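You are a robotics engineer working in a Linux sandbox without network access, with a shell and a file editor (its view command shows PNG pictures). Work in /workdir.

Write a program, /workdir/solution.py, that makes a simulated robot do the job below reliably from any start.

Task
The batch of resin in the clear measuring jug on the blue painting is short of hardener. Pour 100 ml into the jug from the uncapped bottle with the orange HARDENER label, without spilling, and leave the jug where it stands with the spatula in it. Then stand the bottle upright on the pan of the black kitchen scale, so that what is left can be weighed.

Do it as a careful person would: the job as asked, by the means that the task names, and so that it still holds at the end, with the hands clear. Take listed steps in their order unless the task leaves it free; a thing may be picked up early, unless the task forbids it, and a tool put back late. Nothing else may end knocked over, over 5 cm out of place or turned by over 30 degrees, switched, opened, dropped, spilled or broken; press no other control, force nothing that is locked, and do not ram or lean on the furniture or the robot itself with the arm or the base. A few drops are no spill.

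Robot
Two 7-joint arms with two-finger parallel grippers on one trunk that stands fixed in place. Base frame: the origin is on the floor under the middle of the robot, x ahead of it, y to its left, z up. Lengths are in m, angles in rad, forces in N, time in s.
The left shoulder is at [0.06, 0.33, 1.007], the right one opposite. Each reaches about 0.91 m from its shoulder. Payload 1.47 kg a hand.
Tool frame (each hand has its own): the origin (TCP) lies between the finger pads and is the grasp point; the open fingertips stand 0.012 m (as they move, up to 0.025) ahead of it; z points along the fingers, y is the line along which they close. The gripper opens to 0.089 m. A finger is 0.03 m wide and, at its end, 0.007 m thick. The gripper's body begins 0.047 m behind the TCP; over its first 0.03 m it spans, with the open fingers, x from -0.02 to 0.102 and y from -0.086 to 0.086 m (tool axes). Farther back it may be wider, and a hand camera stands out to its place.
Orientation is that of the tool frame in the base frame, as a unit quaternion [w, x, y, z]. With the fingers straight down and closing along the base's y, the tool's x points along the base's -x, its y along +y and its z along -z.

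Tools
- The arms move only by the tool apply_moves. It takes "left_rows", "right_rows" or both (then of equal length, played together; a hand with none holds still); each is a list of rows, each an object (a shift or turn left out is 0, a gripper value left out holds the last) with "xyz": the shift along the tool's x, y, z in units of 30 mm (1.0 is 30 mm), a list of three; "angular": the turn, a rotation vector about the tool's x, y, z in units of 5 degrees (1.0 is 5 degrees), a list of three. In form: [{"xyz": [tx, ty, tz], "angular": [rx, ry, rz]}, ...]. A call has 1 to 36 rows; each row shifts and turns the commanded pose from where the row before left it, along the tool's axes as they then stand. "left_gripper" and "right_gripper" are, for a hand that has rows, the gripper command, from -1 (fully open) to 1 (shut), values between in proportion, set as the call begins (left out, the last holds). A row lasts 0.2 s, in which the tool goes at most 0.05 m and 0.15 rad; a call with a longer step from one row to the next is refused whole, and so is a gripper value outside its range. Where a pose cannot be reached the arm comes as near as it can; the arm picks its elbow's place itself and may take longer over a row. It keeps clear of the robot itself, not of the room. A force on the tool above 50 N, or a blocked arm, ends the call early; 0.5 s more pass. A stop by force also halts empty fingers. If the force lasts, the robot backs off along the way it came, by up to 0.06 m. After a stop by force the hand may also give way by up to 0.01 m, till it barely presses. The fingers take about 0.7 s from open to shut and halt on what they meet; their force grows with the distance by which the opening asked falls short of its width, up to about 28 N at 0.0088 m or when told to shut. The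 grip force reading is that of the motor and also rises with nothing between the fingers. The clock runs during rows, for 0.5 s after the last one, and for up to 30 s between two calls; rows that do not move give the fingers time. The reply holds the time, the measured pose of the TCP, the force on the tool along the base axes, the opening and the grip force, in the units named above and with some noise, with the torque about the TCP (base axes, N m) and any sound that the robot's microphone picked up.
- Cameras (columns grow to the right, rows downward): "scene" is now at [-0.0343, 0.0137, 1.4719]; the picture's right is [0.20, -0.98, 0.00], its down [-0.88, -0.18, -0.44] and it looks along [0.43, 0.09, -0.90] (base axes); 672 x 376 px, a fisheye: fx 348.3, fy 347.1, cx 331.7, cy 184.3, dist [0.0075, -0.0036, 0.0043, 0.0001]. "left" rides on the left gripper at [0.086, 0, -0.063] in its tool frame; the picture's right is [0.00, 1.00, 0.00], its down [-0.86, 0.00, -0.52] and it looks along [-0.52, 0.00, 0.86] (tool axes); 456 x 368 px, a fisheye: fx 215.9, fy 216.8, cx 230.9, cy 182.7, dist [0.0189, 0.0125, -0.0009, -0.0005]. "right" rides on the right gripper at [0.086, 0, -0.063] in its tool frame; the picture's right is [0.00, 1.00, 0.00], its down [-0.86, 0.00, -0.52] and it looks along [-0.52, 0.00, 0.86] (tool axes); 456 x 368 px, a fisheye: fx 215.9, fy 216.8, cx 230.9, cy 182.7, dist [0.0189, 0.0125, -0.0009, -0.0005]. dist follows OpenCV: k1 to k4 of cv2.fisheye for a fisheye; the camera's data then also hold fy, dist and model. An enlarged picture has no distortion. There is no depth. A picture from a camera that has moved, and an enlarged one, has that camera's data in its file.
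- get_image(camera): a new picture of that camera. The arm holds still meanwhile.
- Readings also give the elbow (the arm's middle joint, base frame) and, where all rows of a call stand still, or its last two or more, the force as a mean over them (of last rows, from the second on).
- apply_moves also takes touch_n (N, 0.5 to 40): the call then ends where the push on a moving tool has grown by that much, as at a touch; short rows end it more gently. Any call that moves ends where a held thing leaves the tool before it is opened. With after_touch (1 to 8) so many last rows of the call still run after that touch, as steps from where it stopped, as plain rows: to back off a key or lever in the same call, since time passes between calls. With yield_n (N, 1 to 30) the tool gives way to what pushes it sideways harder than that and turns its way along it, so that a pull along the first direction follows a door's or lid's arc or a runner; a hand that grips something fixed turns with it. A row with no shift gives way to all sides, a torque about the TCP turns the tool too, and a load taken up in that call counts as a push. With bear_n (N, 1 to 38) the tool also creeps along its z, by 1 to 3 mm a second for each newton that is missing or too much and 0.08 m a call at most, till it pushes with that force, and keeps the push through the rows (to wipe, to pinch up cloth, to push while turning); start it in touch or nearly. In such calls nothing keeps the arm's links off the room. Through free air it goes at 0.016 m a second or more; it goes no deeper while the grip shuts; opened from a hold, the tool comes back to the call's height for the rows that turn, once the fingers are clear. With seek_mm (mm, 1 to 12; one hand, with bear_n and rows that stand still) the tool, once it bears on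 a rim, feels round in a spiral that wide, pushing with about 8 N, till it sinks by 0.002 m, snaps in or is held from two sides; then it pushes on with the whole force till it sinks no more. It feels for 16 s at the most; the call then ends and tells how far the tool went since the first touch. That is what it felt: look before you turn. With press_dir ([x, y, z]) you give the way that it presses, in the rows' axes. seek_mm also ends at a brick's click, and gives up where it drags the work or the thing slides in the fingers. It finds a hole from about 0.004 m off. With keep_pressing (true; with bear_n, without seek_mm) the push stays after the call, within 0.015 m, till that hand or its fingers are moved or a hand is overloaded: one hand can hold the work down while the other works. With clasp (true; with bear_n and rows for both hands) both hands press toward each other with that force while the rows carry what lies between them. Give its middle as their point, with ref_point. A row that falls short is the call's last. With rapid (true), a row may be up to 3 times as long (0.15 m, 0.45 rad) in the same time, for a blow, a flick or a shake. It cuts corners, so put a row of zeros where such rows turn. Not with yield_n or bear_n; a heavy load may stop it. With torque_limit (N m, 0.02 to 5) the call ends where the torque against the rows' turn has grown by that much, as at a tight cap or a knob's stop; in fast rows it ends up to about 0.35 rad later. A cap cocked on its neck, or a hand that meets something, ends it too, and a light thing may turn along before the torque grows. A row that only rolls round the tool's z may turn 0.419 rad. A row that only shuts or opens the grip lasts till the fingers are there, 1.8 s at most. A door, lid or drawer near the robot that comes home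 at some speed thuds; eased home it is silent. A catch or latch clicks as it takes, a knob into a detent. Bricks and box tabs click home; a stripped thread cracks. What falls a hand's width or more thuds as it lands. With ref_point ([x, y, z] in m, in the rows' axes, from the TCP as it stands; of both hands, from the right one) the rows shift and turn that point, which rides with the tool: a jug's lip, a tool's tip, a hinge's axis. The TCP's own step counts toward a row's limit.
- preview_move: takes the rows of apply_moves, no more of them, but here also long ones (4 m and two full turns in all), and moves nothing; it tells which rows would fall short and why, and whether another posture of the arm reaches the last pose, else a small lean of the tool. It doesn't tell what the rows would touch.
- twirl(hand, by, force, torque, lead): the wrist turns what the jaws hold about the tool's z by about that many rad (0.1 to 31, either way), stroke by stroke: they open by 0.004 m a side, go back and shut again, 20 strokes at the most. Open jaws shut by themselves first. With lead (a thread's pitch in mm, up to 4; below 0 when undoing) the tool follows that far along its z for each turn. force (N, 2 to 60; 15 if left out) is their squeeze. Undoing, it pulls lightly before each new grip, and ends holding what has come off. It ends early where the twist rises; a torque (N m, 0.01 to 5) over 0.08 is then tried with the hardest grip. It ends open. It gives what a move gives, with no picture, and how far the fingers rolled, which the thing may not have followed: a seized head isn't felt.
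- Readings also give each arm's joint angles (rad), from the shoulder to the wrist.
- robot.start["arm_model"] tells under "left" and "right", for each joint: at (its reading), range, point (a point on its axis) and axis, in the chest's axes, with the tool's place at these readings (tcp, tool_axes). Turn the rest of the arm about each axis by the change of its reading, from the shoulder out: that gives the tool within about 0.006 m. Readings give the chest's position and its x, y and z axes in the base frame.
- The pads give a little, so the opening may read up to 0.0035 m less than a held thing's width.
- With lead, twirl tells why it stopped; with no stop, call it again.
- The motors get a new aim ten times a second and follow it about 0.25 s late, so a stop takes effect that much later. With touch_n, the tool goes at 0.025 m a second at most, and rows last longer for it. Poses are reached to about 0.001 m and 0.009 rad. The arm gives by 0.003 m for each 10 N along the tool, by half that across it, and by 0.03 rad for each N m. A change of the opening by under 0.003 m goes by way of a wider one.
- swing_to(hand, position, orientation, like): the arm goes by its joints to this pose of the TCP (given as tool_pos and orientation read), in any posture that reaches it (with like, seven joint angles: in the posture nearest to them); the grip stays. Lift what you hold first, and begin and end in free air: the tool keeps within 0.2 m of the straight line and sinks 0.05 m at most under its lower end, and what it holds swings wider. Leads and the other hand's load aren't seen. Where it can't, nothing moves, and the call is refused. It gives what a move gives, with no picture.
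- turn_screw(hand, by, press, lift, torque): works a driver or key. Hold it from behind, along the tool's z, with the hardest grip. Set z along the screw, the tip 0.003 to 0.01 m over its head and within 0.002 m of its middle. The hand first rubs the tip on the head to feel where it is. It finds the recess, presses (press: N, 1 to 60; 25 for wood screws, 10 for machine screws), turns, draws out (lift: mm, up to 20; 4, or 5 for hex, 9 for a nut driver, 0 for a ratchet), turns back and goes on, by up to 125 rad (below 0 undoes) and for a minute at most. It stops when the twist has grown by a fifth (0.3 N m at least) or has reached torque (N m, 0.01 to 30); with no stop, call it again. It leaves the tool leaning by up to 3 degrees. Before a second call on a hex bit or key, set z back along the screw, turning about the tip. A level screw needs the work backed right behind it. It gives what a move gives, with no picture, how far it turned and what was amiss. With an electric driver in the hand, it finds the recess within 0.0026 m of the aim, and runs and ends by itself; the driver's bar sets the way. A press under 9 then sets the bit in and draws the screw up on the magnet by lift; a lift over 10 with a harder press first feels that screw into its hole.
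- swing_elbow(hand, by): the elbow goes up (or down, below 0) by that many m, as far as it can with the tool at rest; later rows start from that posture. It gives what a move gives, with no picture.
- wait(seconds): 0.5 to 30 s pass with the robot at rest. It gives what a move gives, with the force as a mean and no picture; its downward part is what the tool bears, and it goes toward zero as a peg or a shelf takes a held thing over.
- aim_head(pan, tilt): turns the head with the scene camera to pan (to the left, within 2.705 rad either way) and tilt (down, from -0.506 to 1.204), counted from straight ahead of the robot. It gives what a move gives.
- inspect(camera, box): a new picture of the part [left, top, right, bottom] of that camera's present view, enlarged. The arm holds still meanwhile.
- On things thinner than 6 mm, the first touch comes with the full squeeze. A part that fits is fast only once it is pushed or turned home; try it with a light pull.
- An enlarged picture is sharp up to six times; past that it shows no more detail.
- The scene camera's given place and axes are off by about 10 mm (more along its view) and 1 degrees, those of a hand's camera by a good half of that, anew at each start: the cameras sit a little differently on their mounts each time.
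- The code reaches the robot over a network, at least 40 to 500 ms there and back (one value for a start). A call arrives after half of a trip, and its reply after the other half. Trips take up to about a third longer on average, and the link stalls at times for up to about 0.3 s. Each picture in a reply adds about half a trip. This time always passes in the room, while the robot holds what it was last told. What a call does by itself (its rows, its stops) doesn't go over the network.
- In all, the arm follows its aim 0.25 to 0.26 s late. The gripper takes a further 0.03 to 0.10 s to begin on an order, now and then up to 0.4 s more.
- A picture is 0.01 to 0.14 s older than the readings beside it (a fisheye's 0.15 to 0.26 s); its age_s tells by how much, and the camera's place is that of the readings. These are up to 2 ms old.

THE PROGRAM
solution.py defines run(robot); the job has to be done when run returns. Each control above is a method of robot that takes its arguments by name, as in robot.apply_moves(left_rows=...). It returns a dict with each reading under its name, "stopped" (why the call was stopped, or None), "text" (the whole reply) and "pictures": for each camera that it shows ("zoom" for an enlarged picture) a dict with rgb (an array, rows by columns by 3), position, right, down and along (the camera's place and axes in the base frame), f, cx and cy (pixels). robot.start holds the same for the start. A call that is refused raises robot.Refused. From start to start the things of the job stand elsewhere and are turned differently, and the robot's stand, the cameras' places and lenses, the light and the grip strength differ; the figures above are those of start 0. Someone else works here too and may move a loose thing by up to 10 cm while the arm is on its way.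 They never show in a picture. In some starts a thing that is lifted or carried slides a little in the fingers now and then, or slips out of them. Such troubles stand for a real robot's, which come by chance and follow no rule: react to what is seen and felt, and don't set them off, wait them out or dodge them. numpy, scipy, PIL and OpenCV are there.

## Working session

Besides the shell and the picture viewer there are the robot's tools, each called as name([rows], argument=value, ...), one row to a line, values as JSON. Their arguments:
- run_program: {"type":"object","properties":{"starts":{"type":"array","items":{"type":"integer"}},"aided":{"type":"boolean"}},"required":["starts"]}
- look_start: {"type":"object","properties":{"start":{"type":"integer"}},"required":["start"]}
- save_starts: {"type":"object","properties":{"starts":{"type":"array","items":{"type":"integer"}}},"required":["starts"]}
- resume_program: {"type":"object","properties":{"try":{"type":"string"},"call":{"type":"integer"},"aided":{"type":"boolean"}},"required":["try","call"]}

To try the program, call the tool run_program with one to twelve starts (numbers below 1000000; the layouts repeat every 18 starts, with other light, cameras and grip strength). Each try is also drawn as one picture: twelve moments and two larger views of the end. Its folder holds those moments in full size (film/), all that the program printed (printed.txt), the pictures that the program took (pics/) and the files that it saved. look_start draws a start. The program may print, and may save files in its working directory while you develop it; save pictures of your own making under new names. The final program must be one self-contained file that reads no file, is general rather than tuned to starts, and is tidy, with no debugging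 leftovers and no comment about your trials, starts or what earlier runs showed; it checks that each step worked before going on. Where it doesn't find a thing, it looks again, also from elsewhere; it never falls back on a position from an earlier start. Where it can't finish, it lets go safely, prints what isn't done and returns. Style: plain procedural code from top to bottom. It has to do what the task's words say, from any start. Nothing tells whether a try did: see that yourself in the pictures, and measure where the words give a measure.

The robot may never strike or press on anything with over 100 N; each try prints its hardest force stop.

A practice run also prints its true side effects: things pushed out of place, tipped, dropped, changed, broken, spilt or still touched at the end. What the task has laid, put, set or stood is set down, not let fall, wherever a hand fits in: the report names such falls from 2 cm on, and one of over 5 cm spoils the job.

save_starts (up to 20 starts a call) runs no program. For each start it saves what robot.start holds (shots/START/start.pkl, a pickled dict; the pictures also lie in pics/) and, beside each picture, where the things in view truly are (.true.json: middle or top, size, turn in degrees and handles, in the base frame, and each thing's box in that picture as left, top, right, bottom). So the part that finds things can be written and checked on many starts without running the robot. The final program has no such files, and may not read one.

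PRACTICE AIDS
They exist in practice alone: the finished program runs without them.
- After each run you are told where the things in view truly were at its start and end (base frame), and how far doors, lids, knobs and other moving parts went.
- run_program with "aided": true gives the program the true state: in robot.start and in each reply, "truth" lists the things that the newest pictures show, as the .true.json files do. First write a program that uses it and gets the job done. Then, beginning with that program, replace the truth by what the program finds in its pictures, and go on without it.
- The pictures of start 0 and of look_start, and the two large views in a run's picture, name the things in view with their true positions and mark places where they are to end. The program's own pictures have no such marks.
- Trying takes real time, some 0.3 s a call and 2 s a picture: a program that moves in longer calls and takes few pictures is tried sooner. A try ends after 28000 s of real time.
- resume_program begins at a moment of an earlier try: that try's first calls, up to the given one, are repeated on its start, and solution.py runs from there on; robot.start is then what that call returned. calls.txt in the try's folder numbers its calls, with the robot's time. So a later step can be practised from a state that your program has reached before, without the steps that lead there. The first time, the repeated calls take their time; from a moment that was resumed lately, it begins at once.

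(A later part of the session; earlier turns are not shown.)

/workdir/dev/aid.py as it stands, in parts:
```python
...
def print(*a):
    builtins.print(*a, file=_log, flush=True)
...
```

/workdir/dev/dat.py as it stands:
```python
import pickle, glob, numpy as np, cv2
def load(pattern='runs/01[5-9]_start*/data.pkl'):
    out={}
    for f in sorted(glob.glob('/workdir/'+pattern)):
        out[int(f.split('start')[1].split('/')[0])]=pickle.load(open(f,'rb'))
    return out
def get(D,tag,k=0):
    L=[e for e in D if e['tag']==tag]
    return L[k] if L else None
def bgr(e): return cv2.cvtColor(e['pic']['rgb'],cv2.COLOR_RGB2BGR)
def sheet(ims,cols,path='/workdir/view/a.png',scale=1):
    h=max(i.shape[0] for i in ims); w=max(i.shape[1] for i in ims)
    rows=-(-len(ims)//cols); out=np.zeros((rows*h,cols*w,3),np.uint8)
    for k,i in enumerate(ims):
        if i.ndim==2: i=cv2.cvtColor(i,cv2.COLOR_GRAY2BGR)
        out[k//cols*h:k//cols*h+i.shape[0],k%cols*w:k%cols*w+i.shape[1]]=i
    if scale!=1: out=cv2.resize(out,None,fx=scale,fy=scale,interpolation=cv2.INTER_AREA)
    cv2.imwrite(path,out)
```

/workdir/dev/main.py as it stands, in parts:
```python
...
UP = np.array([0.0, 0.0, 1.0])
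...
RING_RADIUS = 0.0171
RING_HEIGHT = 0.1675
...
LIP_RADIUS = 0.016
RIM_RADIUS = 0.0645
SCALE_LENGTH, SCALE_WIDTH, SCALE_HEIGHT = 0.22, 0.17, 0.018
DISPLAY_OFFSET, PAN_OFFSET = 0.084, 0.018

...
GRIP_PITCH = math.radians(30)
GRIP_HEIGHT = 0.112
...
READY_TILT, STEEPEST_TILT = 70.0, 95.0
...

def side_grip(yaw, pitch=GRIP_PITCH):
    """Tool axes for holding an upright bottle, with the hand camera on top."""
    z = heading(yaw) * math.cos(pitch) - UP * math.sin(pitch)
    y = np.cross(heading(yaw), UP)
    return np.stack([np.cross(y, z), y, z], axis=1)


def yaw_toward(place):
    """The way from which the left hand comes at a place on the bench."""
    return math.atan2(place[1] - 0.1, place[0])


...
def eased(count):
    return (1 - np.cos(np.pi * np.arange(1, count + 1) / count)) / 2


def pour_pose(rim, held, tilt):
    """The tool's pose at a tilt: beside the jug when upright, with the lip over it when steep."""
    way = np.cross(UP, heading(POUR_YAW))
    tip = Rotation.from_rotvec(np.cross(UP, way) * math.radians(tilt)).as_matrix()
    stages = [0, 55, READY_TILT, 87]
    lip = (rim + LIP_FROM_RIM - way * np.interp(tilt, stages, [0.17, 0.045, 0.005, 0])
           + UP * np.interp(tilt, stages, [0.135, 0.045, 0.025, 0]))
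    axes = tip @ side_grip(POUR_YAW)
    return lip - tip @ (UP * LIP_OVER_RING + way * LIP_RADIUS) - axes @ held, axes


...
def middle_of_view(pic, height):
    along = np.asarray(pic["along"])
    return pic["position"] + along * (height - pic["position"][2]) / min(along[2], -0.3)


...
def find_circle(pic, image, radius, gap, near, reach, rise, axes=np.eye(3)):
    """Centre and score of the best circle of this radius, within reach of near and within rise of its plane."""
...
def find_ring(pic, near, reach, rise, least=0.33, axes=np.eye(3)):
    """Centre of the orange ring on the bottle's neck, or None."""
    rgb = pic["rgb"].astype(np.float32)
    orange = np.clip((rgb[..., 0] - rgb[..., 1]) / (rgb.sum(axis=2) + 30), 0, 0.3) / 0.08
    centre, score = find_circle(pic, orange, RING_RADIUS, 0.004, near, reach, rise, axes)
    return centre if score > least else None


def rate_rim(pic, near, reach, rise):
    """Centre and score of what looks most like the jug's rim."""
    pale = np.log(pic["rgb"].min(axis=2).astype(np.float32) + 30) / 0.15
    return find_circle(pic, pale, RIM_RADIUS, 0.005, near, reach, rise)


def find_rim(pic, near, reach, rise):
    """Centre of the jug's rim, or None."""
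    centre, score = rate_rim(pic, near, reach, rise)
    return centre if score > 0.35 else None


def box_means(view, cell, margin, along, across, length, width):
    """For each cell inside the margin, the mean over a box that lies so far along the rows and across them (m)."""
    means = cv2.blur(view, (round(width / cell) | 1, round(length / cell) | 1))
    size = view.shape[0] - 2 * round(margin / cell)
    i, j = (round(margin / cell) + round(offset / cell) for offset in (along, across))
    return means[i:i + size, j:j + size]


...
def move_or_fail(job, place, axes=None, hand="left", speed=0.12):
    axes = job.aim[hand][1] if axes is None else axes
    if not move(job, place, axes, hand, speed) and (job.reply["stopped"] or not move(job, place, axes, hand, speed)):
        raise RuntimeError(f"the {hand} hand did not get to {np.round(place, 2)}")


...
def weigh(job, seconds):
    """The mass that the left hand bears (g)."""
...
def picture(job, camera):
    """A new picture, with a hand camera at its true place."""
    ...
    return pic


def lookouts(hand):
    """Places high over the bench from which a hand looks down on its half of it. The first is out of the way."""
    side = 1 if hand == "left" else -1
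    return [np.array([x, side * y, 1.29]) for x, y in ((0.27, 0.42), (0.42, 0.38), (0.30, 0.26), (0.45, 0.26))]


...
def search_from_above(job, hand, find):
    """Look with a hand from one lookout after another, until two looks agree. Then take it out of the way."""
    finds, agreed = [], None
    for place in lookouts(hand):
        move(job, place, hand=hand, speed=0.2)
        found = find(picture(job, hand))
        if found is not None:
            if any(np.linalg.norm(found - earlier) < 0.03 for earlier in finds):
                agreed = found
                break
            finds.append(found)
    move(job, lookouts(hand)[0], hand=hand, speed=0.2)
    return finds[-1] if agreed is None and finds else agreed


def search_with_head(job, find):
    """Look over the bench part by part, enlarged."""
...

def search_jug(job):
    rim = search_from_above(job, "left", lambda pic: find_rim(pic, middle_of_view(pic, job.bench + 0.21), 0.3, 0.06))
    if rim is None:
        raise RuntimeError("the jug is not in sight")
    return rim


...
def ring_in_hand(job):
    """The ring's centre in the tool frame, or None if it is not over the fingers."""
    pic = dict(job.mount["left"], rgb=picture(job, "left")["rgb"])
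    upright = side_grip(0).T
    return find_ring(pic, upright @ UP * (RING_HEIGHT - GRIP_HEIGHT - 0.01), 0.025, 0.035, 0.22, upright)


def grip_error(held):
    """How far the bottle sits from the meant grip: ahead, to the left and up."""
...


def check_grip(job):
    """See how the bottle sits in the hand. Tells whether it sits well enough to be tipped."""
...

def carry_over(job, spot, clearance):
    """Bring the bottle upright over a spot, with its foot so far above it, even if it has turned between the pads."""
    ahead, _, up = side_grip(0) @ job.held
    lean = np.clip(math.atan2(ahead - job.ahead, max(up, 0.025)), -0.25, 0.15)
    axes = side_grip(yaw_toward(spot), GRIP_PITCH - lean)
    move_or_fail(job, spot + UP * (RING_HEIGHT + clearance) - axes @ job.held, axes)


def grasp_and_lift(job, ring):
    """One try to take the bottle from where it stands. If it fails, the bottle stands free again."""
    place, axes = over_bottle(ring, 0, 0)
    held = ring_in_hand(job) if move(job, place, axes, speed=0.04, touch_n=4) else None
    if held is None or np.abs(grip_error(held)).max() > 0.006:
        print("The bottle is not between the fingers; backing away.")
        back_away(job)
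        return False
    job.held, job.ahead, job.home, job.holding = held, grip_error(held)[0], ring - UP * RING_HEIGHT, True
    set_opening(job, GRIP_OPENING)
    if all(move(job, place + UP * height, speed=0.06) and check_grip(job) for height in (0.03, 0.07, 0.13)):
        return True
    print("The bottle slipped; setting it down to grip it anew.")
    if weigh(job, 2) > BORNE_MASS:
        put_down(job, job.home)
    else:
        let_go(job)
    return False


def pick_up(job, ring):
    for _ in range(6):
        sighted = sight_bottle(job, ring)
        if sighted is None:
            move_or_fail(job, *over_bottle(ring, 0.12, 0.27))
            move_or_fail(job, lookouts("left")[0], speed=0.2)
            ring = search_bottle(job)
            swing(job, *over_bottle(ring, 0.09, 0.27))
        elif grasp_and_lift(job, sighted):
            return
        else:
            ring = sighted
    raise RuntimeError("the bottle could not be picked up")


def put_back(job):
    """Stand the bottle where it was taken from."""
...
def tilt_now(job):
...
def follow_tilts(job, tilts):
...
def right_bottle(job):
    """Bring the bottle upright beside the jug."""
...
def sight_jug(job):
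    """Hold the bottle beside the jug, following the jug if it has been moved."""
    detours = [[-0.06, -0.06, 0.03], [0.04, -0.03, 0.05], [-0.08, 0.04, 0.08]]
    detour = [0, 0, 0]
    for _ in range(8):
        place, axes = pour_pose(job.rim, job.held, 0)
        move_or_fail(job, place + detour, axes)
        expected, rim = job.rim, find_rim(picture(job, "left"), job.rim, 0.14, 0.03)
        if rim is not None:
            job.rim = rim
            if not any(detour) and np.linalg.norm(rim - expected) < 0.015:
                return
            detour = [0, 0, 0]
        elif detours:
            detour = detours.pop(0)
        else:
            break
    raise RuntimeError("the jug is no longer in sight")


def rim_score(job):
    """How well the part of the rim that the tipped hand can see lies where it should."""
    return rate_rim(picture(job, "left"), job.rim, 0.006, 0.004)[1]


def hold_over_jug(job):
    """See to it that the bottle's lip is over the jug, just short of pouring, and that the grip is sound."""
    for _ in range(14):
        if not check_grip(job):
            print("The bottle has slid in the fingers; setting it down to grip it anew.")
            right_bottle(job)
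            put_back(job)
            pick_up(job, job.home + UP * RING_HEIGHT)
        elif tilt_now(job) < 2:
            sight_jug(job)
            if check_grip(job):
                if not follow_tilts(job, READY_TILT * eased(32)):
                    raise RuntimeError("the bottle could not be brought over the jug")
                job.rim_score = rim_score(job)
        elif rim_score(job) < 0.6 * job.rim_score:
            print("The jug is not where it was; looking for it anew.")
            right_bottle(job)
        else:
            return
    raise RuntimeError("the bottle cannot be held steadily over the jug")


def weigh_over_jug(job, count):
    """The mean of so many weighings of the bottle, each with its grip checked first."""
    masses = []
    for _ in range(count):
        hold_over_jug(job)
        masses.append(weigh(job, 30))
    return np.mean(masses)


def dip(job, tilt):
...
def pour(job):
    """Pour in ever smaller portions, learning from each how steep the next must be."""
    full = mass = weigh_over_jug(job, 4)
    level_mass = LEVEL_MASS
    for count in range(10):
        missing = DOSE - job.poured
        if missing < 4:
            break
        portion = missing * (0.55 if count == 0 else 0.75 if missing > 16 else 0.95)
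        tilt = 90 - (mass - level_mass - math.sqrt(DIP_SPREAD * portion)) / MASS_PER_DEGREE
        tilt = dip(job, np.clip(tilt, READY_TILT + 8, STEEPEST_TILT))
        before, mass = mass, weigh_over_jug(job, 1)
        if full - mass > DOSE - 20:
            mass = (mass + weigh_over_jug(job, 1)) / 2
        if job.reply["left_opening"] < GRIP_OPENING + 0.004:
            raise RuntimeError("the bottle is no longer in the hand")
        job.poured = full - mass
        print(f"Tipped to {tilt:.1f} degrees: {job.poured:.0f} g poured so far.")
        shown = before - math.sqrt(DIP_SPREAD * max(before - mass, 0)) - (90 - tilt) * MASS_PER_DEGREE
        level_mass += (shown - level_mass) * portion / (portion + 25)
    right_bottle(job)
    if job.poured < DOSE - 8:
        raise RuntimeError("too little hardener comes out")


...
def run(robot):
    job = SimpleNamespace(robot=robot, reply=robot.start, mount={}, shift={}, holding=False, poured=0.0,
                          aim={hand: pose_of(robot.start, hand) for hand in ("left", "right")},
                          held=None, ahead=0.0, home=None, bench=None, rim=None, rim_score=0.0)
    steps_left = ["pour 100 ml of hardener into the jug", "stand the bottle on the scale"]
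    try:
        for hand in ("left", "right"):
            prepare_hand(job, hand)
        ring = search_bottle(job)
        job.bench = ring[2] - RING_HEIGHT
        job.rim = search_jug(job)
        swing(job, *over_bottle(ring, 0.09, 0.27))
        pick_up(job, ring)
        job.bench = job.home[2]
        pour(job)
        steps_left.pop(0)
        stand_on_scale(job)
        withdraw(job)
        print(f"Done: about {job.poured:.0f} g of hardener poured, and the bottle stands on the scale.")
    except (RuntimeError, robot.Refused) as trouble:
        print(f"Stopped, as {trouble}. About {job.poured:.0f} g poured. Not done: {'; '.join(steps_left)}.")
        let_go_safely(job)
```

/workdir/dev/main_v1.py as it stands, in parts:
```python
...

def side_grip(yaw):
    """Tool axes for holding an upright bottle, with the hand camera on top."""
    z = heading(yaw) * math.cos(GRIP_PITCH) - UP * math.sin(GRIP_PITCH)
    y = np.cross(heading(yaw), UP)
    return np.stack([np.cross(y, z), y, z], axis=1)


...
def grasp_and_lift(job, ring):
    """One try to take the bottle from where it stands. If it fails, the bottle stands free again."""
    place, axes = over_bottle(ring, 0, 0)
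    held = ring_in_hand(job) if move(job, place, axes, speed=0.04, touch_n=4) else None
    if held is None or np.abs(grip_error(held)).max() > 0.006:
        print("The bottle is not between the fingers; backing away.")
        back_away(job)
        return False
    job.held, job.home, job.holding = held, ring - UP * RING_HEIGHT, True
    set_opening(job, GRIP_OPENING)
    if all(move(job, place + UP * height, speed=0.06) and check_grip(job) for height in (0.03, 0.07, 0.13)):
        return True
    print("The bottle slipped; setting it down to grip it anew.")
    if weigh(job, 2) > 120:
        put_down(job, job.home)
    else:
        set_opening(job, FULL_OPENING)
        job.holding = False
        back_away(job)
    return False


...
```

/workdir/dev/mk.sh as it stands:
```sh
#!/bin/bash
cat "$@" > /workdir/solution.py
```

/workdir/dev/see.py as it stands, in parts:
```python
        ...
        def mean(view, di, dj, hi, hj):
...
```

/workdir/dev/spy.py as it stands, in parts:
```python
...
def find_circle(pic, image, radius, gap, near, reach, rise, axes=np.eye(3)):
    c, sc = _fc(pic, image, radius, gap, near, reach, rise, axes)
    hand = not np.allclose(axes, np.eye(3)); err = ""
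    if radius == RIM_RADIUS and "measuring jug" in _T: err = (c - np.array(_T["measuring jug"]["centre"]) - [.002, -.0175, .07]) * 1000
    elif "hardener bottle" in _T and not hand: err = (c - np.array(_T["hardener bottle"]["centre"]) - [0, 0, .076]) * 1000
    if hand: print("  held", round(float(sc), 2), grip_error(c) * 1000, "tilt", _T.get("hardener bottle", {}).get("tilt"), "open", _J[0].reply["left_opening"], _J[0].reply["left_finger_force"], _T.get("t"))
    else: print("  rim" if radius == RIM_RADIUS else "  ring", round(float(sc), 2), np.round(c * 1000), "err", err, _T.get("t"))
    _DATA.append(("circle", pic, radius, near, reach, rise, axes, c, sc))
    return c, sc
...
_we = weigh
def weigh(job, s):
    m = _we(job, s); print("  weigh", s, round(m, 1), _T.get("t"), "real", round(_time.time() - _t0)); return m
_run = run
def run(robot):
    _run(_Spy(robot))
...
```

View /workdir/view/a.png

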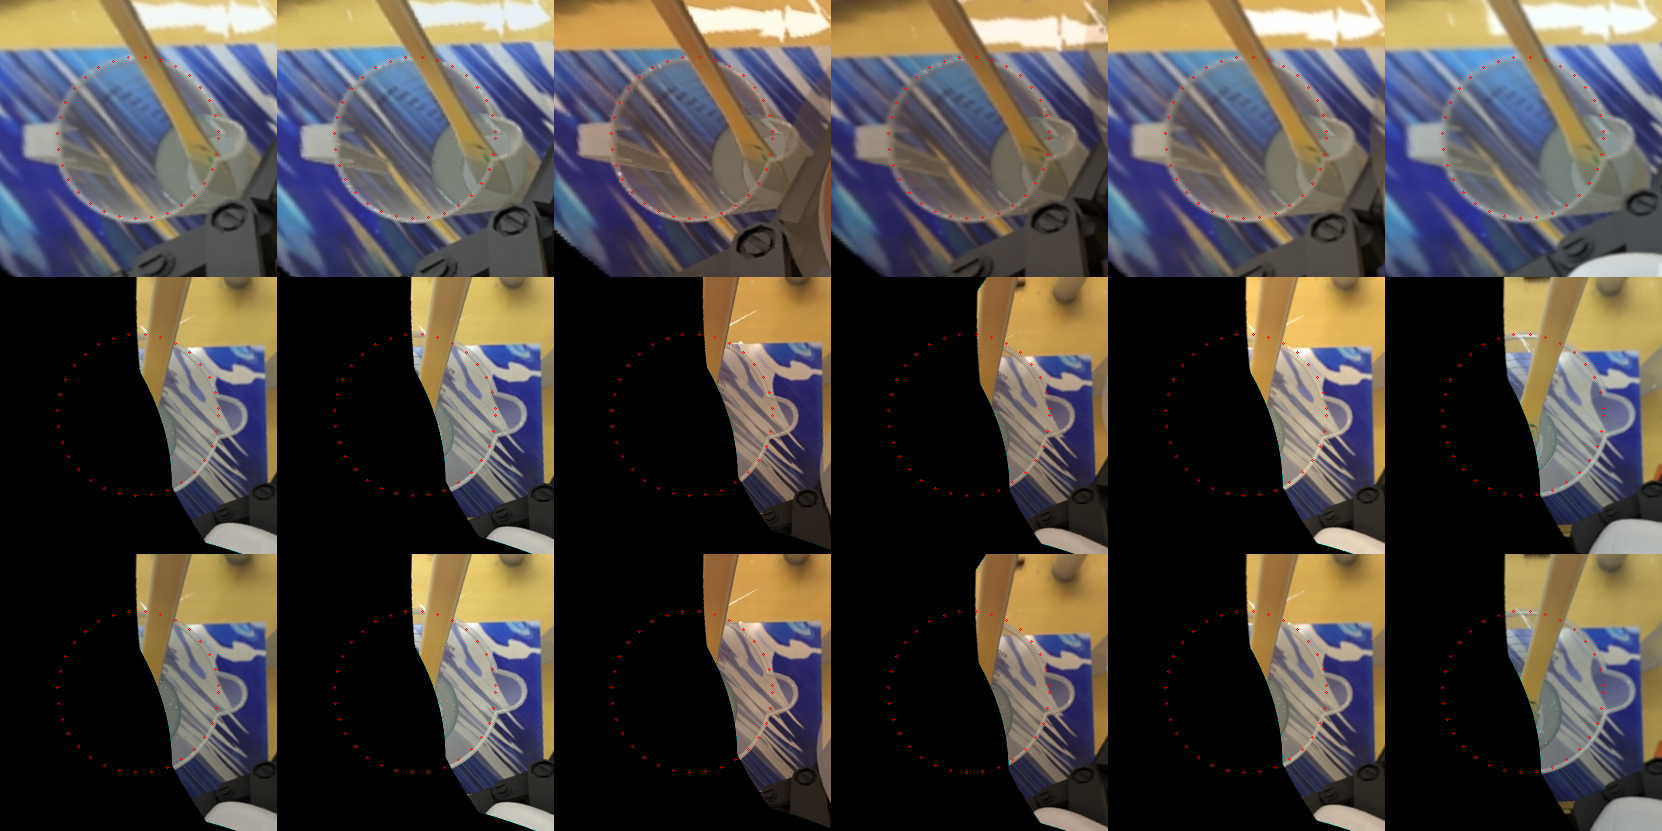

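```bash
cd /workdir/dev && cat > p9.py <<'E'
import pickle,time,sys
from dat import *
exec(open('main.py').read())
np.set_printoptions(precision=2,suppress=True,linewidth=200)
def ch(a,b):
    a,b=(cv2.GaussianBlur(p['rgb'][:,:p['rgb'].shape[1]//4].astype(np.float32),(0,0),3) for p in (a,b))
    return (np.abs(a-b).max(axis=2)>15).mean()
for s in (26,23,22,32,28,18):
    D=pickle.load(open(f'/workdir/runs/017_start{s}/data.pkl','rb'))
    R=[e[1] for e in D if e[0]=='circle' and e[2]==RIM_RADIUS and e[4]<.01]
    print(s,np.array([100*ch(a,b) for a,b in zip(R,R[1:])]))
# in-hand ring scores: true, and on pictures without a ring in the hand
up=side_grip(0).T
def sc(pic,f):
    return find_circle(pic,f(pic['rgb'].astype(np.float32)),RING_RADIUS,.004,up@UP*(RING_HEIGHT-GRIP_HEIGHT-.01),.025,.035,up)
f0=lambda rgb: np.clip((rgb[...,0]-rgb[...,1])/(rgb.sum(axis=2)+30),0,.3)/.08
f1=lambda rgb: np.clip((rgb[...,0]-1.5*rgb[...,1]+.5*rgb[...,2])/(rgb.sum(axis=2)+30),-.1,.3)/.08
f2=lambda rgb: np.clip((rgb[...,0]-1.3*rgb[...,1]+.3*rgb[...,2])/(rgb.sum(axis=2)+30),-.05,.3)/.08
for run,s in [('017',k) for k in (26,23,22,32,28,18)]+[('016',26),('016',29)]:
    D=pickle.load(open(f'/workdir/runs/{run}_start{s}/data.pkl','rb'))
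    H=[e for e in D if e[0]=='circle' and not np.allclose(e[6],np.eye(3))]
    W=[e for e in D if e[0]=='circle' and e[1].get('model')=='fisheye' and np.allclose(e[6],np.eye(3)) and (e[4]>.2 or e[2]==RING_RADIUS and e[5]>.04)]
    H=sorted(H,key=lambda e:e[8])[:3]
    print(run,s,*['| true %s false %s'%(np.array([sc(e[1],f)[1] for e in H]),np.array([sc(dict(H[0][1],rgb=w[1]['rgb']),f)[1] for w in W]).max().round(2)) for f in (f0,f1,f2)])
E
python3 p9.py
```

```text
26 [32.46  0.    0.    0.27  0.    0.73  0.    0.39  0.08  0.   58.56  0.    0.   16.85  0.  ]
23 [ 0.    0.18  0.   68.11 73.91  3.01  0.    3.93  0.   28.22  9.92 11.07]
22 [ 0.    0.    0.    0.    0.   27.6   0.    3.29  0.    0.   43.89  0.  ]
32 [ 7.73  2.88 24.37  0.    0.44  3.96  0.   10.45  0.    0.   21.43  0.  ]
28 [15.47 37.65  0.   42.69 64.49 76.66 12.21  0.32  0.    0.    3.94  0.   62.52 23.86  0.  ]
18 [ 0.    0.    0.   13.93 16.27  7.33  0.    0.2   0.    0.   13.15 74.17]
017 26 | true [0.44 0.47 0.49] false 0.17 | true [0.48 0.43 0.54] false 0.23 | true [0.47 0.46 0.55] false 0.18
017 23 | true [0.41 0.43 0.43] false 0.18 | true [0.4  0.52 0.42] false 0.22 | true [0.41 0.5  0.43] false 0.18
017 22 | true [0.3  0.32 0.37] false 0.26 | true [0.36 0.4  0.43] false 0.22 | true [0.34 0.38 0.41] false 0.18
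017 32 | true [0.5  0.53 0.53] false 0.22 | true [0.56 0.57 0.58] false 0.23 | true [0.54 0.56 0.56] false 0.19
017 28 | true [0.39 0.4  0.41] false 0.2 | true [0.51 0.51 0.51] false 0.22 | true [0.47 0.51 0.51] false 0.17
017 18 | true [0.54 0.55 0.56] false 0.18 | true [0.59 0.58 0.58] false 0.24 | true [0.57 0.57 0.59] false 0.16
016 26 | true [0.31 0.34 0.36] false 0.17 | true [0.35 0.41 0.38] false 0.2 | true [0.33 0.39 0.38] false 0.15
016 29 | true [0.37 0.37 0.37] false 0.17 | true [0.41 0.41 0.41] false 0.23 | true [0.41 0.41 0.41] false 0.17
```

```bash
cd /workdir/dev && cat > p10.py <<'E'
import pickle,time,sys
from dat import *
exec(open('main.py').read())
np.set_printoptions(precision=1,suppress=True,linewidth=220)
def ch(a,b):
    a,b=(np.log(cv2.GaussianBlur(p['rgb'][:,:p['rgb'].shape[1]//4].astype(np.float32),(0,0),3)+20) for p in (a,b))
    d=a-b; d-=np.median(d,axis=(0,1))
    return np.abs(d).max(axis=2)
ims=[]
for s in (26,23,22,32,28,18):
    D=pickle.load(open(f'/workdir/runs/017_start{s}/data.pkl','rb'))
    R=[e[1] for e in D if e[0]=='circle' and e[2]==RIM_RADIUS and e[4]<.01]
    print(s,np.array([p['rgb'].mean() for p in R]))
    print('  ',np.array([100*(ch(a,b)>.15).mean() for a,b in zip(R,R[1:])]))
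    if s==28: ims=[p['rgb'][...,::-1] for p in R[3:7]]
sheet(ims,4,scale=.8)
E
python3 p10.py
```

```text
26 [126.1 113.3 115.1 111.1 102.  106.6 110.7 114.7 112.1 120.9 124.7 109.1 114.6 120.3 109.4 116.3]
   [0.  0.  0.  0.  0.  0.9 0.  0.3 0.  0.  1.1 0.  0.  0.3 0. ]
23 [131.4 133.6 124.8 133.4 117.3 136.3 133.6 127.6 130.6 134.9 122.6 127.4 138.1]
   [0.  0.  0.  0.  0.  0.4 0.  2.1 0.  0.  3.7 0. ]
22 [111.1 114.4 110.1 109.1 111.3 106.2 117.  110.  111.5 111.3 103.7 116.5 112.5]
   [0.  0.  0.  0.  0.  0.5 0.  1.7 0.  0.  1.9 0. ]
32 [109.3 100.4 108.3 119.3 116.  108.  107.  113.1 104.6 104.7 108.6  98.7 105.5]
   [0.  0.  0.  0.  0.  2.3 0.  0.1 0.  0.  1.4 0. ]
28 [139.8 129.1 141.3 137.6 125.  108.9 131.3 121.3 116.7 121.6 125.1 124.3 132.1 116.4 126.8 122.2]
   [0.  0.  0.  0.  0.  6.9 0.  0.  0.  0.  2.6 0.  0.  1.5 0. ]
18 [135.8 136.6 134.  128.  139.5 151.3 145.9 139.6 136.5 139.4 133.7 143.4 123.1]
   [0.  0.  0.  0.  0.  2.7 0.  0.  0.  0.  1.9 0. ]
```

View /workdir/view/a.png

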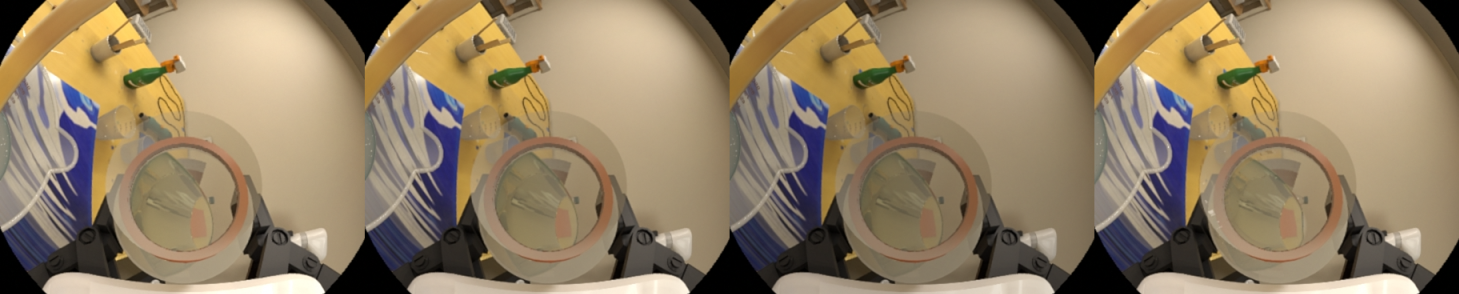

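```bash
cd /workdir/dev && cp main.py main_v2.py && python3 - <<'E'
s=open('main.py').read()
def rep(a,b):
    global s
    assert s.count(a)==1,(s.count(a),a)
    s=s.replace(a,b)
def between(a,b,new):
    global s
    i=s.index(a); j=s.index(b,i); s=s[:i]+new+s[j:]
rep("def side_grip(yaw, pitch=GRIP_PITCH):","def side_grip(yaw):")
rep("math.cos(pitch) - UP * math.sin(pitch)","math.cos(GRIP_PITCH) - UP * math.sin(GRIP_PITCH)")
rep("[0.135, 0.045, 0.025, 0]","[0.15, 0.045, 0.025, 0]")
rep('''    orange = np.clip((rgb[..., 0] - rgb[..., 1]) / (rgb.sum(axis=2) + 30), 0, 0.3) / 0.08
''','''    orange = np.clip(rgb @ np.float32([1, -1.3, 0.3]) / (rgb.sum(axis=2) + 30), -0.05, 0.3) / 0.08
''')
between('def rate_rim','def box_means','''def find_rim(pic, near, reach, rise, least):
    """Centre of the jug's rim, or None."""
    pale = np.log(pic["rgb"].min(axis=2).astype(np.float32) + 30) / 0.15
    centre, score = find_circle(pic, pale, RIM_RADIUS, 0.005, near, reach, rise)
    return centre if score > least else None


def jug_side_changed(before, after):
    """Whether two pictures from the tipped hand differ, other than in exposure, on the side that shows the jug."""
    sides = [pic["rgb"][:, :pic["rgb"].shape[1] // 4].astype(np.float32) for pic in (before, after)]
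    change = np.subtract(*(np.log(cv2.GaussianBlur(side, (0, 0), 3) + 20) for side in sides))
    return (np.abs(change - np.median(change, axis=(0, 1))).max(axis=2) > 0.15).mean() > 0.025


''')
rep('''    return [np.array([x, side * y, 1.29]) for x, y in ((0.27, 0.42), (0.42, 0.38), (0.30, 0.26), (0.45, 0.26))]''',
'''    places = (0.27, 0.42), (0.42, 0.38), (0.47, 0.28), (0.50, 0.44), (0.32, 0.30), (0.36, 0.15)
    return [np.array([x, side * y, 1.29]) for x, y in places]''')
rep('''np.linalg.norm(found - earlier) < 0.03 for''','''np.linalg.norm(found - earlier) < 0.022 for''')
rep('''    return finds[-1] if agreed is None and finds else agreed''','''    return agreed''')
rep('''def search_jug(job):
    rim = search_from_above(job, "left", lambda pic: find_rim(pic, middle_of_view(pic, job.bench + 0.21), 0.3, 0.06))
''','''def search_jug(job):
    def find(pic):
        return find_rim(pic, middle_of_view(pic, job.bench + RIM_HEIGHT), 0.3, 0.055, 0.22)

    rim = search_from_above(job, "left", find)
''')
rep("RIM_RADIUS = 0.0645\n","RIM_RADIUS = 0.0645\nRIM_HEIGHT = 0.21\n")
rep('''find_rim(picture(job, "left"), job.rim, 0.14, 0.03)''','''find_rim(picture(job, "left"), job.rim, 0.14, 0.015, 0.31)''')
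between('def carry_over','def grasp_and_lift','''def carry_over(job, spot, clearance):
    """Bring the bottle upright over a spot, with its foot so far above it."""
    axes = side_grip(yaw_toward(spot))
    move_or_fail(job, spot + UP * (RING_HEIGHT + clearance) - axes @ job.held, axes)


''')
rep("job.held, job.ahead, job.home, job.holding = held, grip_error(held)[0], ring - UP * RING_HEIGHT, True","job.held, job.home, job.holding = held, ring - UP * RING_HEIGHT, True")
rep('''def pick_up(job, ring):
    for _ in range(6):''','''def pick_up(job, ring):
    for _ in range(12):''')
between('def rim_score','def dip','''def hold_over_jug(job):
    """See to it that the bottle's lip is over the jug, just short of pouring, and that the grip is sound."""
    for _ in range(16):
        if not check_grip(job):
            print("The bottle has slid in the fingers; setting it down to grip it anew.")
            right_bottle(job)
            put_back(job)
            pick_up(job, job.home + UP * RING_HEIGHT)
        elif tilt_now(job) > 2:
            return
        else:
            sight_jug(job)
            if check_grip(job) and not follow_tilts(job, READY_TILT * eased(32)):
                raise RuntimeError("the bottle could not be brought over the jug")
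    raise RuntimeError("the bottle keeps sliding in the fingers")


def weigh_over_jug(job, count):
    """The mean of so many weighings of the bottle, with an eye on the grip and on the jug."""
    masses = []
    for _ in range(count):
        hold_over_jug(job)
        before = picture(job, "left")
        masses.append(weigh(job, 30))
        if jug_side_changed(before, picture(job, "left")):
            print("The jug may have been moved; looking for it anew.")
            right_bottle(job)
    return np.mean(masses)


''')
rep("        if missing < 4:","        if missing < 3:")
rep("held=None, ahead=0.0, home=None, bench=None, rim=None, rim_score=0.0)","held=None, home=None, bench=None, rim=None)")
open('main.py','w').write(s)
E
cat > p11.py <<'E'
import pickle,time,sys
from dat import *
exec(open('main.py').read())
np.set_printoptions(precision=2,suppress=True,linewidth=200)
f0=lambda rgb: np.clip((rgb[...,0]-rgb[...,1])/(rgb.sum(axis=2)+30),0,.3)/.08
f2=lambda rgb: np.clip(rgb @ np.float32([1, -1.3, 0.3]) / (rgb.sum(axis=2) + 30), -0.05, 0.3) / 0.08
A=load('runs/015_start*/data.pkl')
for s,D in A.items():
    b=np.array(get(D,'pre')['truth']['hardener bottle']['centre'])+[0,0,.076]; out=[]
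    for tag in ('tile0','tile1','tile2','start_left','right0','pre'):
        pic=get(D,tag)['pic']; o=[]
        for f in (f0,f2):
            c,sc=find_circle(pic,f(pic['rgb'].astype(np.float32)),RING_RADIUS,.004,b if tag=='pre' else middle_of_view(pic,1.03),.16 if tag=='pre' else .3,.03 if tag=='pre' else .12)
            o.append('%.2f/%d'%(sc,1000*np.linalg.norm(c-b)))
        out.append(tag+' '+' '.join(o))
    print(s,*out,sep=' | ')
for s in (26,23,22,32,28,18):
    D=pickle.load(open(f'/workdir/runs/017_start{s}/data.pkl','rb'))
    R=[e for e in D if e[0]=='circle' and e[2]==RING_RADIUS and np.allclose(e[6],np.eye(3))]
    out=[]
    for e in R[:4]+R[-1:]:
        c,sc=find_circle(e[1],f2(e[1]['rgb'].astype(np.float32)),RING_RADIUS,.004,e[3],e[4],e[5]); out.append('%.2f>%.2f %s'%(e[8],sc,np.round((c-e[7])*1000)))
    print(s,*out,sep=' | ')
E
python3 p11.py
```

```text
20 | tile0 0.12/564 0.10/564 | tile1 0.56/17 0.56/17 | tile2 0.18/233 0.21/233 | start_left 0.16/215 0.14/210 | right0 0.14/268 0.13/683 | pre 0.70/6 0.65/6
21 | tile0 0.19/125 0.17/125 | tile1 0.54/27 0.58/26 | tile2 0.24/334 0.26/334 | start_left 0.24/7 0.25/7 | right0 0.21/510 0.14/320 | pre 0.59/3 0.62/3
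22 | tile0 0.15/324 0.12/377 | tile1 0.65/28 0.64/38 | tile2 0.17/283 0.16/193 | start_left 0.42/7 0.39/7 | right0 0.29/319 0.22/216 | pre 0.63/15 0.64/15
23 | tile0 0.13/417 0.11/417 | tile1 0.55/19 0.58/20 | tile2 0.14/251 0.12/257 | start_left 0.18/149 0.12/197 | right0 0.21/401 0.17/145 | pre 0.61/4 0.62/4
24 | tile0 0.15/308 0.11/500 | tile1 0.56/54 0.57/54 | tile2 0.15/281 0.16/256 | start_left 0.21/10 0.21/7 | right0 0.16/377 0.15/18 | pre 0.68/6 0.65/9
25 | tile0 0.14/258 0.11/357 | tile1 0.53/34 0.58/34 | tile2 0.16/349 0.17/349 | start_left 0.31/174 0.27/169 | right0 0.28/261 0.23/462 | pre 0.61/12 0.63/12
26 | 0.56>0.59 [0. 0. 0.] | 0.59>0.55 [0. 0. 0.] | 0.66>0.64 [-1.  0.  3.] | 0.66>0.65 [-1.  0.  2.] | 0.56>0.59 [0. 0. 0.]
23 | 0.56>0.58 [0. 0. 0.] | 0.57>0.57 [0. 0. 0.] | 0.61>0.62 [-1. -0.  3.] | 0.62>0.64 [ 0. -1.  0.] | 0.59>0.57 [0. 0. 0.]
22 | 0.65>0.64 [-9.  1.  9.] | 0.51>0.55 [0. 0. 0.] | 0.62>0.63 [0. 0. 0.] | 0.61>0.63 [ 1. -0. -2.] | 0.57>0.60 [0. 1. 0.]
32 | 0.59>0.60 [0. 0. 0.] | 0.55>0.55 [0. 0. 0.] | 0.62>0.62 [0. 0. 0.] | 0.63>0.63 [0. 0. 0.] | 0.56>0.59 [0. 0. 0.]
28 | 0.54>0.59 [11.  0. -9.] | 0.56>0.57 [0. 0. 0.] | 0.62>0.63 [ 0. -1.  0.] | 0.62>0.65 [0. 0. 0.] | 0.56>0.60 [-1.  0.  1.]
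18 | 0.62>0.60 [0. 1. 0.] | 0.52>0.53 [-2.  1.  5.] | 0.61>0.61 [0. 0. 0.] | 0.61>0.62 [0. 0. 0.] | 0.53>0.56 [0. 0. 0.]
```

```bash
cd /workdir/dev && python3 - <<'E'
s=open('main.py').read()
def rep(a,b):
    global s
    assert s.count(a)==1,(s.count(a),a)
    s=s.replace(a,b)
rep("RIM_HEIGHT = 0.21","RIM_HEIGHT = 0.22")
rep("0.3, 0.055, 0.22)","0.3, 0.065, 0.22)")
rep('''    def find(pic):
        return find_ring(pic, middle_of_view(pic, 1.03), 0.3, 0.12)

    ring = search_with_head(job, find)
    for hand in ("left", "right"):
        if ring is None:
            ring = search_from_above(job, hand, find)
''','''    def find(pic, least):
        return find_ring(pic, middle_of_view(pic, 1.03), 0.3, 0.12, least)

    ring = search_with_head(job, partial(find, least=0.38))
    for hand in ("left", "right"):
        if ring is None:
            ring = search_from_above(job, hand, partial(find, least=0.22))
''')
rep("0.025, 0.035, 0.22, upright)","0.025, 0.035, 0.23, upright)")
open('main.py','w').write(s)
s=open('spy.py').read()
s=s.replace('''    if hand: print("  held"''','''    line = np.round(grip_error(c) * 1000 / 2.5).tolist() if hand else None
    if hand and line == _T.get("line") and sc > .35: pass
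    elif hand: _T["line"] = line; print("  held"''')
s=s.replace('''m = _we(job, s); print("  weigh", s, round(m, 1), _T.get("t"), "real", round(_time.time() - _t0)); return m''','''m = _we(job, s)
    if s < 10: print("  weigh", s, round(m, 1), _T.get("t"))
    return m''')
open('spy.py','w').write(s)
E
cat > fault.py <<'E'

# ---- fault injection
_N = {}
def _count(k): _N[k] = _N.get(k, 0) + 1; return _N[k]
def _wrap(name, change):
    f = globals()[name]
    def g(*a, **k):
        n = _count(name)
        return change(n, lambda: f(*a, **k))
    globals()[name] = g
def _say(what, v): print("  INJECT", what); return v
def _boom(): raise RuntimeError("of an injected fault")
_run2 = run
def run(robot):
    b = [t for t in robot.start["truth"] if t["name"] == "hardener bottle"][0]["centre"]
    case = {515: "A", 525: "B", 461: "C"}.get(round(b[0] * 1000), "")
    if case == "A":
        _wrap("search_bottle", lambda n, f: _say("bottle", f() + [-.06, .08, 0]) if n == 1 else f())
        _wrap("find_ring", lambda n, f: _say("ring", f() + [0, .07, 0]) if n == 4 else f())
        _wrap("search_jug", lambda n, f: _say("jug", f() + [.05, -.085, 0]))
        _wrap("search_scale", lambda n, f: _say("scale", f() + [.06, .08, 0]) if n == 1 else f())
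    if case == "B":
        _wrap("sight_bottle", lambda n, f: _say("no bottle", f() is 0 or None) if n == 1 else f())
        _wrap("search_with_head", lambda n, f: _say("head", None) if n == 2 else f())
        _wrap("jug_side_changed", lambda n, f: _say("changed", True) if n == 2 else f())
        _wrap("find_pan", lambda n, f: _say("no pan", None) if n == 3 else _say("pan off", f() + [0, .05, 0]) if n == 7 else f())
        _wrap("search_jug", lambda n, f: _say("jug", f() + [-.09, .03, 0]))
    if case == "C":
        _wrap("check_grip", lambda n, f: _say("slid", f() and False) if _N.get("dip") == 1 and _count("once") == 2 else f())
        _wrap("dip", lambda n, f: (f(), _boom()) if n == 2 else f())
        _wrap("find_rim", lambda n, f: _say("no rim", None) if _N.get("pick_up") == 1 and _count("once2") == 1 else f())
        _wrap("pick_up", lambda n, f: f())
    _run2(robot)
E
sed -i 's/f() is 0 or None/(f(), None)[1]/' fault.py; cd .. && sh dev/mk.sh dev/main.py dev/spy.py dev/fault.py && python3 -c "import solution" && rm -f log.txt
```

```text
(no output)
```

run_program(starts=[19,21,35,30], aided=true)

```text
start 19: the program ran to its end; ended at 516 s after 147 calls; force stops 0; side effects: none; picture: runs/018_start19/film.png
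truly, at the start (base frame, m): hardener bottle middle [0.515, -0.123, 0.951], turned 72.0 degrees; measuring jug middle [0.491, 0.341, 1.009], turned -90.0 degrees; kitchen scale pan top [0.488, -0.37, 0.878], turned -90.0 degrees; silicone spatula middle [0.526, 0.312, 1.048], turned -106.0 degrees; mixing cup middle [0.4, -0.2, 0.906], turned -90.0 degrees; stand cup middle [0.399, 0.127, 0.89], turned -70.0 degrees; lid middle [0.47, -0.55, 1.038], turned -115.0 degrees
truly, at the end (base frame, m): hardener bottle middle [0.487, -0.371, 0.969], turned 60.0 degrees; measuring jug middle [0.491, 0.341, 1.009], turned -90.0 degrees; kitchen scale pan top [0.488, -0.37, 0.878], turned -90.0 degrees; stand cup middle [0.399, 0.127, 0.89], turned -70.0 degrees; lid middle [0.47, -0.55, 1.038], turned -115.0 degrees; silicone spatula middle [0.525, 0.312, 1.048], turned -106.0 degrees; notched spreader middle [0.421, -0.046, 0.861], turned -98.0 degrees; mixing cup middle [0.4, -0.2, 0.906], turned -90.0 degrees; stand cup middle [0.615, 0.145, 0.89], turned -10.0 degrees; mixing cup middle [0.655, 0.023, 0.906], turned -90.0 degrees; mixing cup middle [0.62, -0.1, 0.906], turned -90.0 degrees; resin bottle middle [0.47, -0.55, 0.951], turned -115.0 degrees; kitchen scale tare button middle [0.384, -0.425, 0.879], slid to -0.0 (shut 0.0, open 0.002); lid middle [0.37, -0.5, 0.868], turned -90.0 degrees
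truly, parts that move: kitchen scale tare button slides from 0 (shut) to 2 (open) mm: -0 at the start, -0 to -0 on the way, -0 at the end; fourth drawer slides from 0 (shut) to 360 (open) mm: 0 at the start, 0 to 0 on the way, 0 at the end; heat gun switch slides from 0 (shut) to 12 (open) mm: 0 at the start, 0 to 0 on the way, 0 at the end; alcohol spray bottle trigger turns from 0 (shut) to 20 (open) degrees: -0 at the start, -0 to -0 on the way, -0 at the end; dial turns from 0 (shut) to 355 (open) degrees: 0 at the start, 0 to 0 on the way, 0 at the end; fifth drawer slides from 0 (shut) to 360 (open) mm: 0 at the start, 0 to 0 on the way, 0 at the end

start 21: the program ran to its end; ended at 621 s after 159 calls; force stops 0; side effects: none; picture: runs/018_start21/film.png
truly, at the start (base frame, m): hardener bottle middle [0.525, 0.064, 0.951], turned 95.0 degrees; measuring jug middle [0.491, 0.441, 1.009], turned -90.0 degrees; kitchen scale pan top [0.488, -0.27, 0.878], turned -90.0 degrees; mixing cup middle [0.4, -0.1, 0.906], turned -90.0 degrees; stand cup middle [0.399, 0.227, 0.89], turned -70.0 degrees; silicone spatula middle [0.526, 0.412, 1.048], turned -106.0 degrees
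truly, at the end (base frame, m): hardener bottle middle [0.482, -0.272, 0.969], turned 62.0 degrees; measuring jug middle [0.491, 0.441, 1.009], turned -90.0 degrees; lid middle [0.47, -0.45, 1.038], turned -115.0 degrees; mixing cup middle [0.4, -0.1, 0.906], turned -90.0 degrees; notched spreader middle [0.421, 0.054, 0.861], turned -98.0 degrees; stand cup middle [0.399, 0.227, 0.89], turned -70.0 degrees; mixing cup middle [0.62, 0.0, 0.906], turned -90.0 degrees; resin bottle middle [0.47, -0.45, 0.951], turned -115.0 degrees; mixing cup middle [0.655, 0.123, 0.906], turned -90.0 degrees; silicone spatula middle [0.525, 0.412, 1.048], turned -106.0 degrees; lid middle [0.37, -0.4, 0.868], turned -90.0 degrees; kitchen scale tare button middle [0.384, -0.325, 0.879], slid to -0.0 (shut 0.0, open 0.002); stand cup middle [0.615, 0.245, 0.89], turned -10.0 degrees
truly, parts that move: kitchen scale tare button slides from 0 (shut) to 2 (open) mm: -0 at the start, -0 to -0 on the way, -0 at the end; fourth drawer slides from 0 (shut) to 360 (open) mm: 0 at the start, 0 to 0 on the way, 0 at the end; heat gun switch slides from 0 (shut) to 12 (open) mm: 0 at the start, 0 to 0 on the way, 0 at the end; alcohol spray bottle trigger turns from 0 (shut) to 20 (open) degrees: -0 at the start, -0 to -0 on the way, -0 at the end; dial turns from 0 (shut) to 355 (open) degrees: 0 at the start, 0 to 0 on the way, 0 at the end; fifth drawer slides from 0 (shut) to 360 (open) mm: 0 at the start, 0 to 0 on the way, 0 at the end

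start 35: the program ran to its end; ended at 339 s after 116 calls; force stops 0; side effects: none; picture: runs/018_start35/film.png
truly, at the start (base frame, m): hardener bottle middle [0.461, 0.109, 0.951], turned 90.0 degrees; measuring jug middle [0.441, 0.441, 1.009], turned -89.0 degrees; kitchen scale pan top [0.438, -0.27, 0.878], turned -90.0 degrees; lid middle [0.42, -0.45, 1.038], turned -115.0 degrees; resin bottle middle [0.42, -0.45, 0.951], turned -115.0 degrees; kitchen scale tare button middle [0.334, -0.325, 0.879], slid to -0.0 (shut 0.0, open 0.002); lid middle [0.32, -0.4, 0.868], turned -90.0 degrees; kitchen scale middle [0.42, -0.27, 0.869], turned -90.0 degrees; mixing cup middle [0.35, -0.1, 0.906], turned -90.0 degrees; silicone spatula middle [0.476, 0.412, 1.048], turned -106.0 degrees; stand cup middle [0.349, 0.227, 0.89], turned -70.0 degrees; lid middle [0.57, -0.58, 0.953], turned -120.0 degrees; dial middle [0.6, -0.47, 0.908], turned to 0.0 degrees (shut 0.0, open 355.0)
truly, at the end (base frame, m): hardener bottle middle [0.463, 0.107, 0.951], turned 89.0 degrees; measuring jug middle [0.441, 0.441, 1.009], turned -89.0 degrees; kitchen scale pan top [0.438, -0.27, 0.878], turned -90.0 degrees; lid middle [0.42, -0.45, 1.038], turned -115.0 degrees; mixing cup middle [0.35, -0.1, 0.906], turned -90.0 degrees; notched spreader middle [0.371, 0.054, 0.861], turned -98.0 degrees; mixing cup middle [0.57, 0.0, 0.906], turned -90.0 degrees; stand cup middle [0.349, 0.227, 0.89], turned -70.0 degrees; resin bottle middle [0.42, -0.45, 0.951], turned -115.0 degrees; mixing cup middle [0.605, 0.123, 0.906], turned -90.0 degrees; silicone spatula middle [0.476, 0.412, 1.048], turned -106.0 degrees; lid middle [0.32, -0.4,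 0.868], turned -90.0 degrees; stand cup middle [0.565, 0.245, 0.89], turned -10.0 degrees; kitchen scale tare button middle [0.334, -0.325, 0.879], slid to -0.0 (shut 0.0, open 0.002)
truly, parts that move: kitchen scale tare button slides from 0 (shut) to 2 (open) mm: -0 at the start, -0 to -0 on the way, -0 at the end; dial turns from 0 (shut) to 355 (open) degrees: 0 at the start, 0 to 0 on the way, 0 at the end; fourth drawer slides from 0 (shut) to 360 (open) mm: 0 at the start, 0 to 0 on the way, 0 at the end; alcohol spray bottle trigger turns from 0 (shut) to 20 (open) degrees: -0 at the start, -0 to -0 on the way, -0 at the end; heat gun switch slides from 0 (shut) to 12 (open) mm: 0 at the start, 0 to 0 on the way, 0 at the end

start 30: the program ran to its end; ended at 502 s after 125 calls; force stops 0; side effects: none; picture: runs/018_start30/film.png
truly, at the start (base frame, m): hardener bottle middle [0.596, 0.105, 0.951], turned -121.0 degrees; measuring jug middle [0.541, 0.441, 1.009], turned -90.0 degrees; kitchen scale pan top [0.538, -0.27, 0.878], turned -90.0 degrees; mixing cup middle [0.45, -0.1, 0.906], turned -90.0 degrees; stand cup middle [0.449, 0.227, 0.89], turned -70.0 degrees
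truly, at the end (base frame, m): hardener bottle middle [0.534, -0.28, 0.969], turned -157.0 degrees; measuring jug middle [0.541, 0.441, 1.009], turned -90.0 degrees; kitchen scale pan top [0.538, -0.27, 0.878], turned -90.0 degrees; lid middle [0.52, -0.45, 1.038], turned -115.0 degrees; mixing cup middle [0.45, -0.1, 0.906], turned -90.0 degrees; notched spreader middle [0.471, 0.054, 0.861], turned -98.0 degrees; stand cup middle [0.449, 0.227, 0.89], turned -70.0 degrees; resin bottle middle [0.52, -0.45, 0.951], turned -115.0 degrees; mixing cup middle [0.67, 0.0, 0.906], turned -90.0 degrees; lid middle [0.42, -0.4, 0.868], turned -90.0 degrees; silicone spatula middle [0.575, 0.412, 1.048], turned -106.0 degrees
truly, parts that move: fourth drawer slides from 0 (shut) to 360 (open) mm: 0 at the start, 0 to 0 on the way, 0 at the end; alcohol spray bottle trigger turns from 0 (shut) to 20 (open) degrees: -0 at the start, -0 to -0 on the way, -0 at the end; heat gun switch slides from 0 (shut) to 12 (open) mm: 0 at the start, 0 to 0 on the way, 0 at the end; kitchen scale tare button slides from 0 (shut) to 2 (open) mm: -0 at the start, -0 to -0 on the way, -0 at the end; dial turns from 0 (shut) to 355 (open) degrees: 0 at the start, 0 to 0 on the way, 0 at the end; fifth drawer slides from 0 (shut) to 360 (open) mm: 0 at the start, 0 to 0 on the way, 0 at the end
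```

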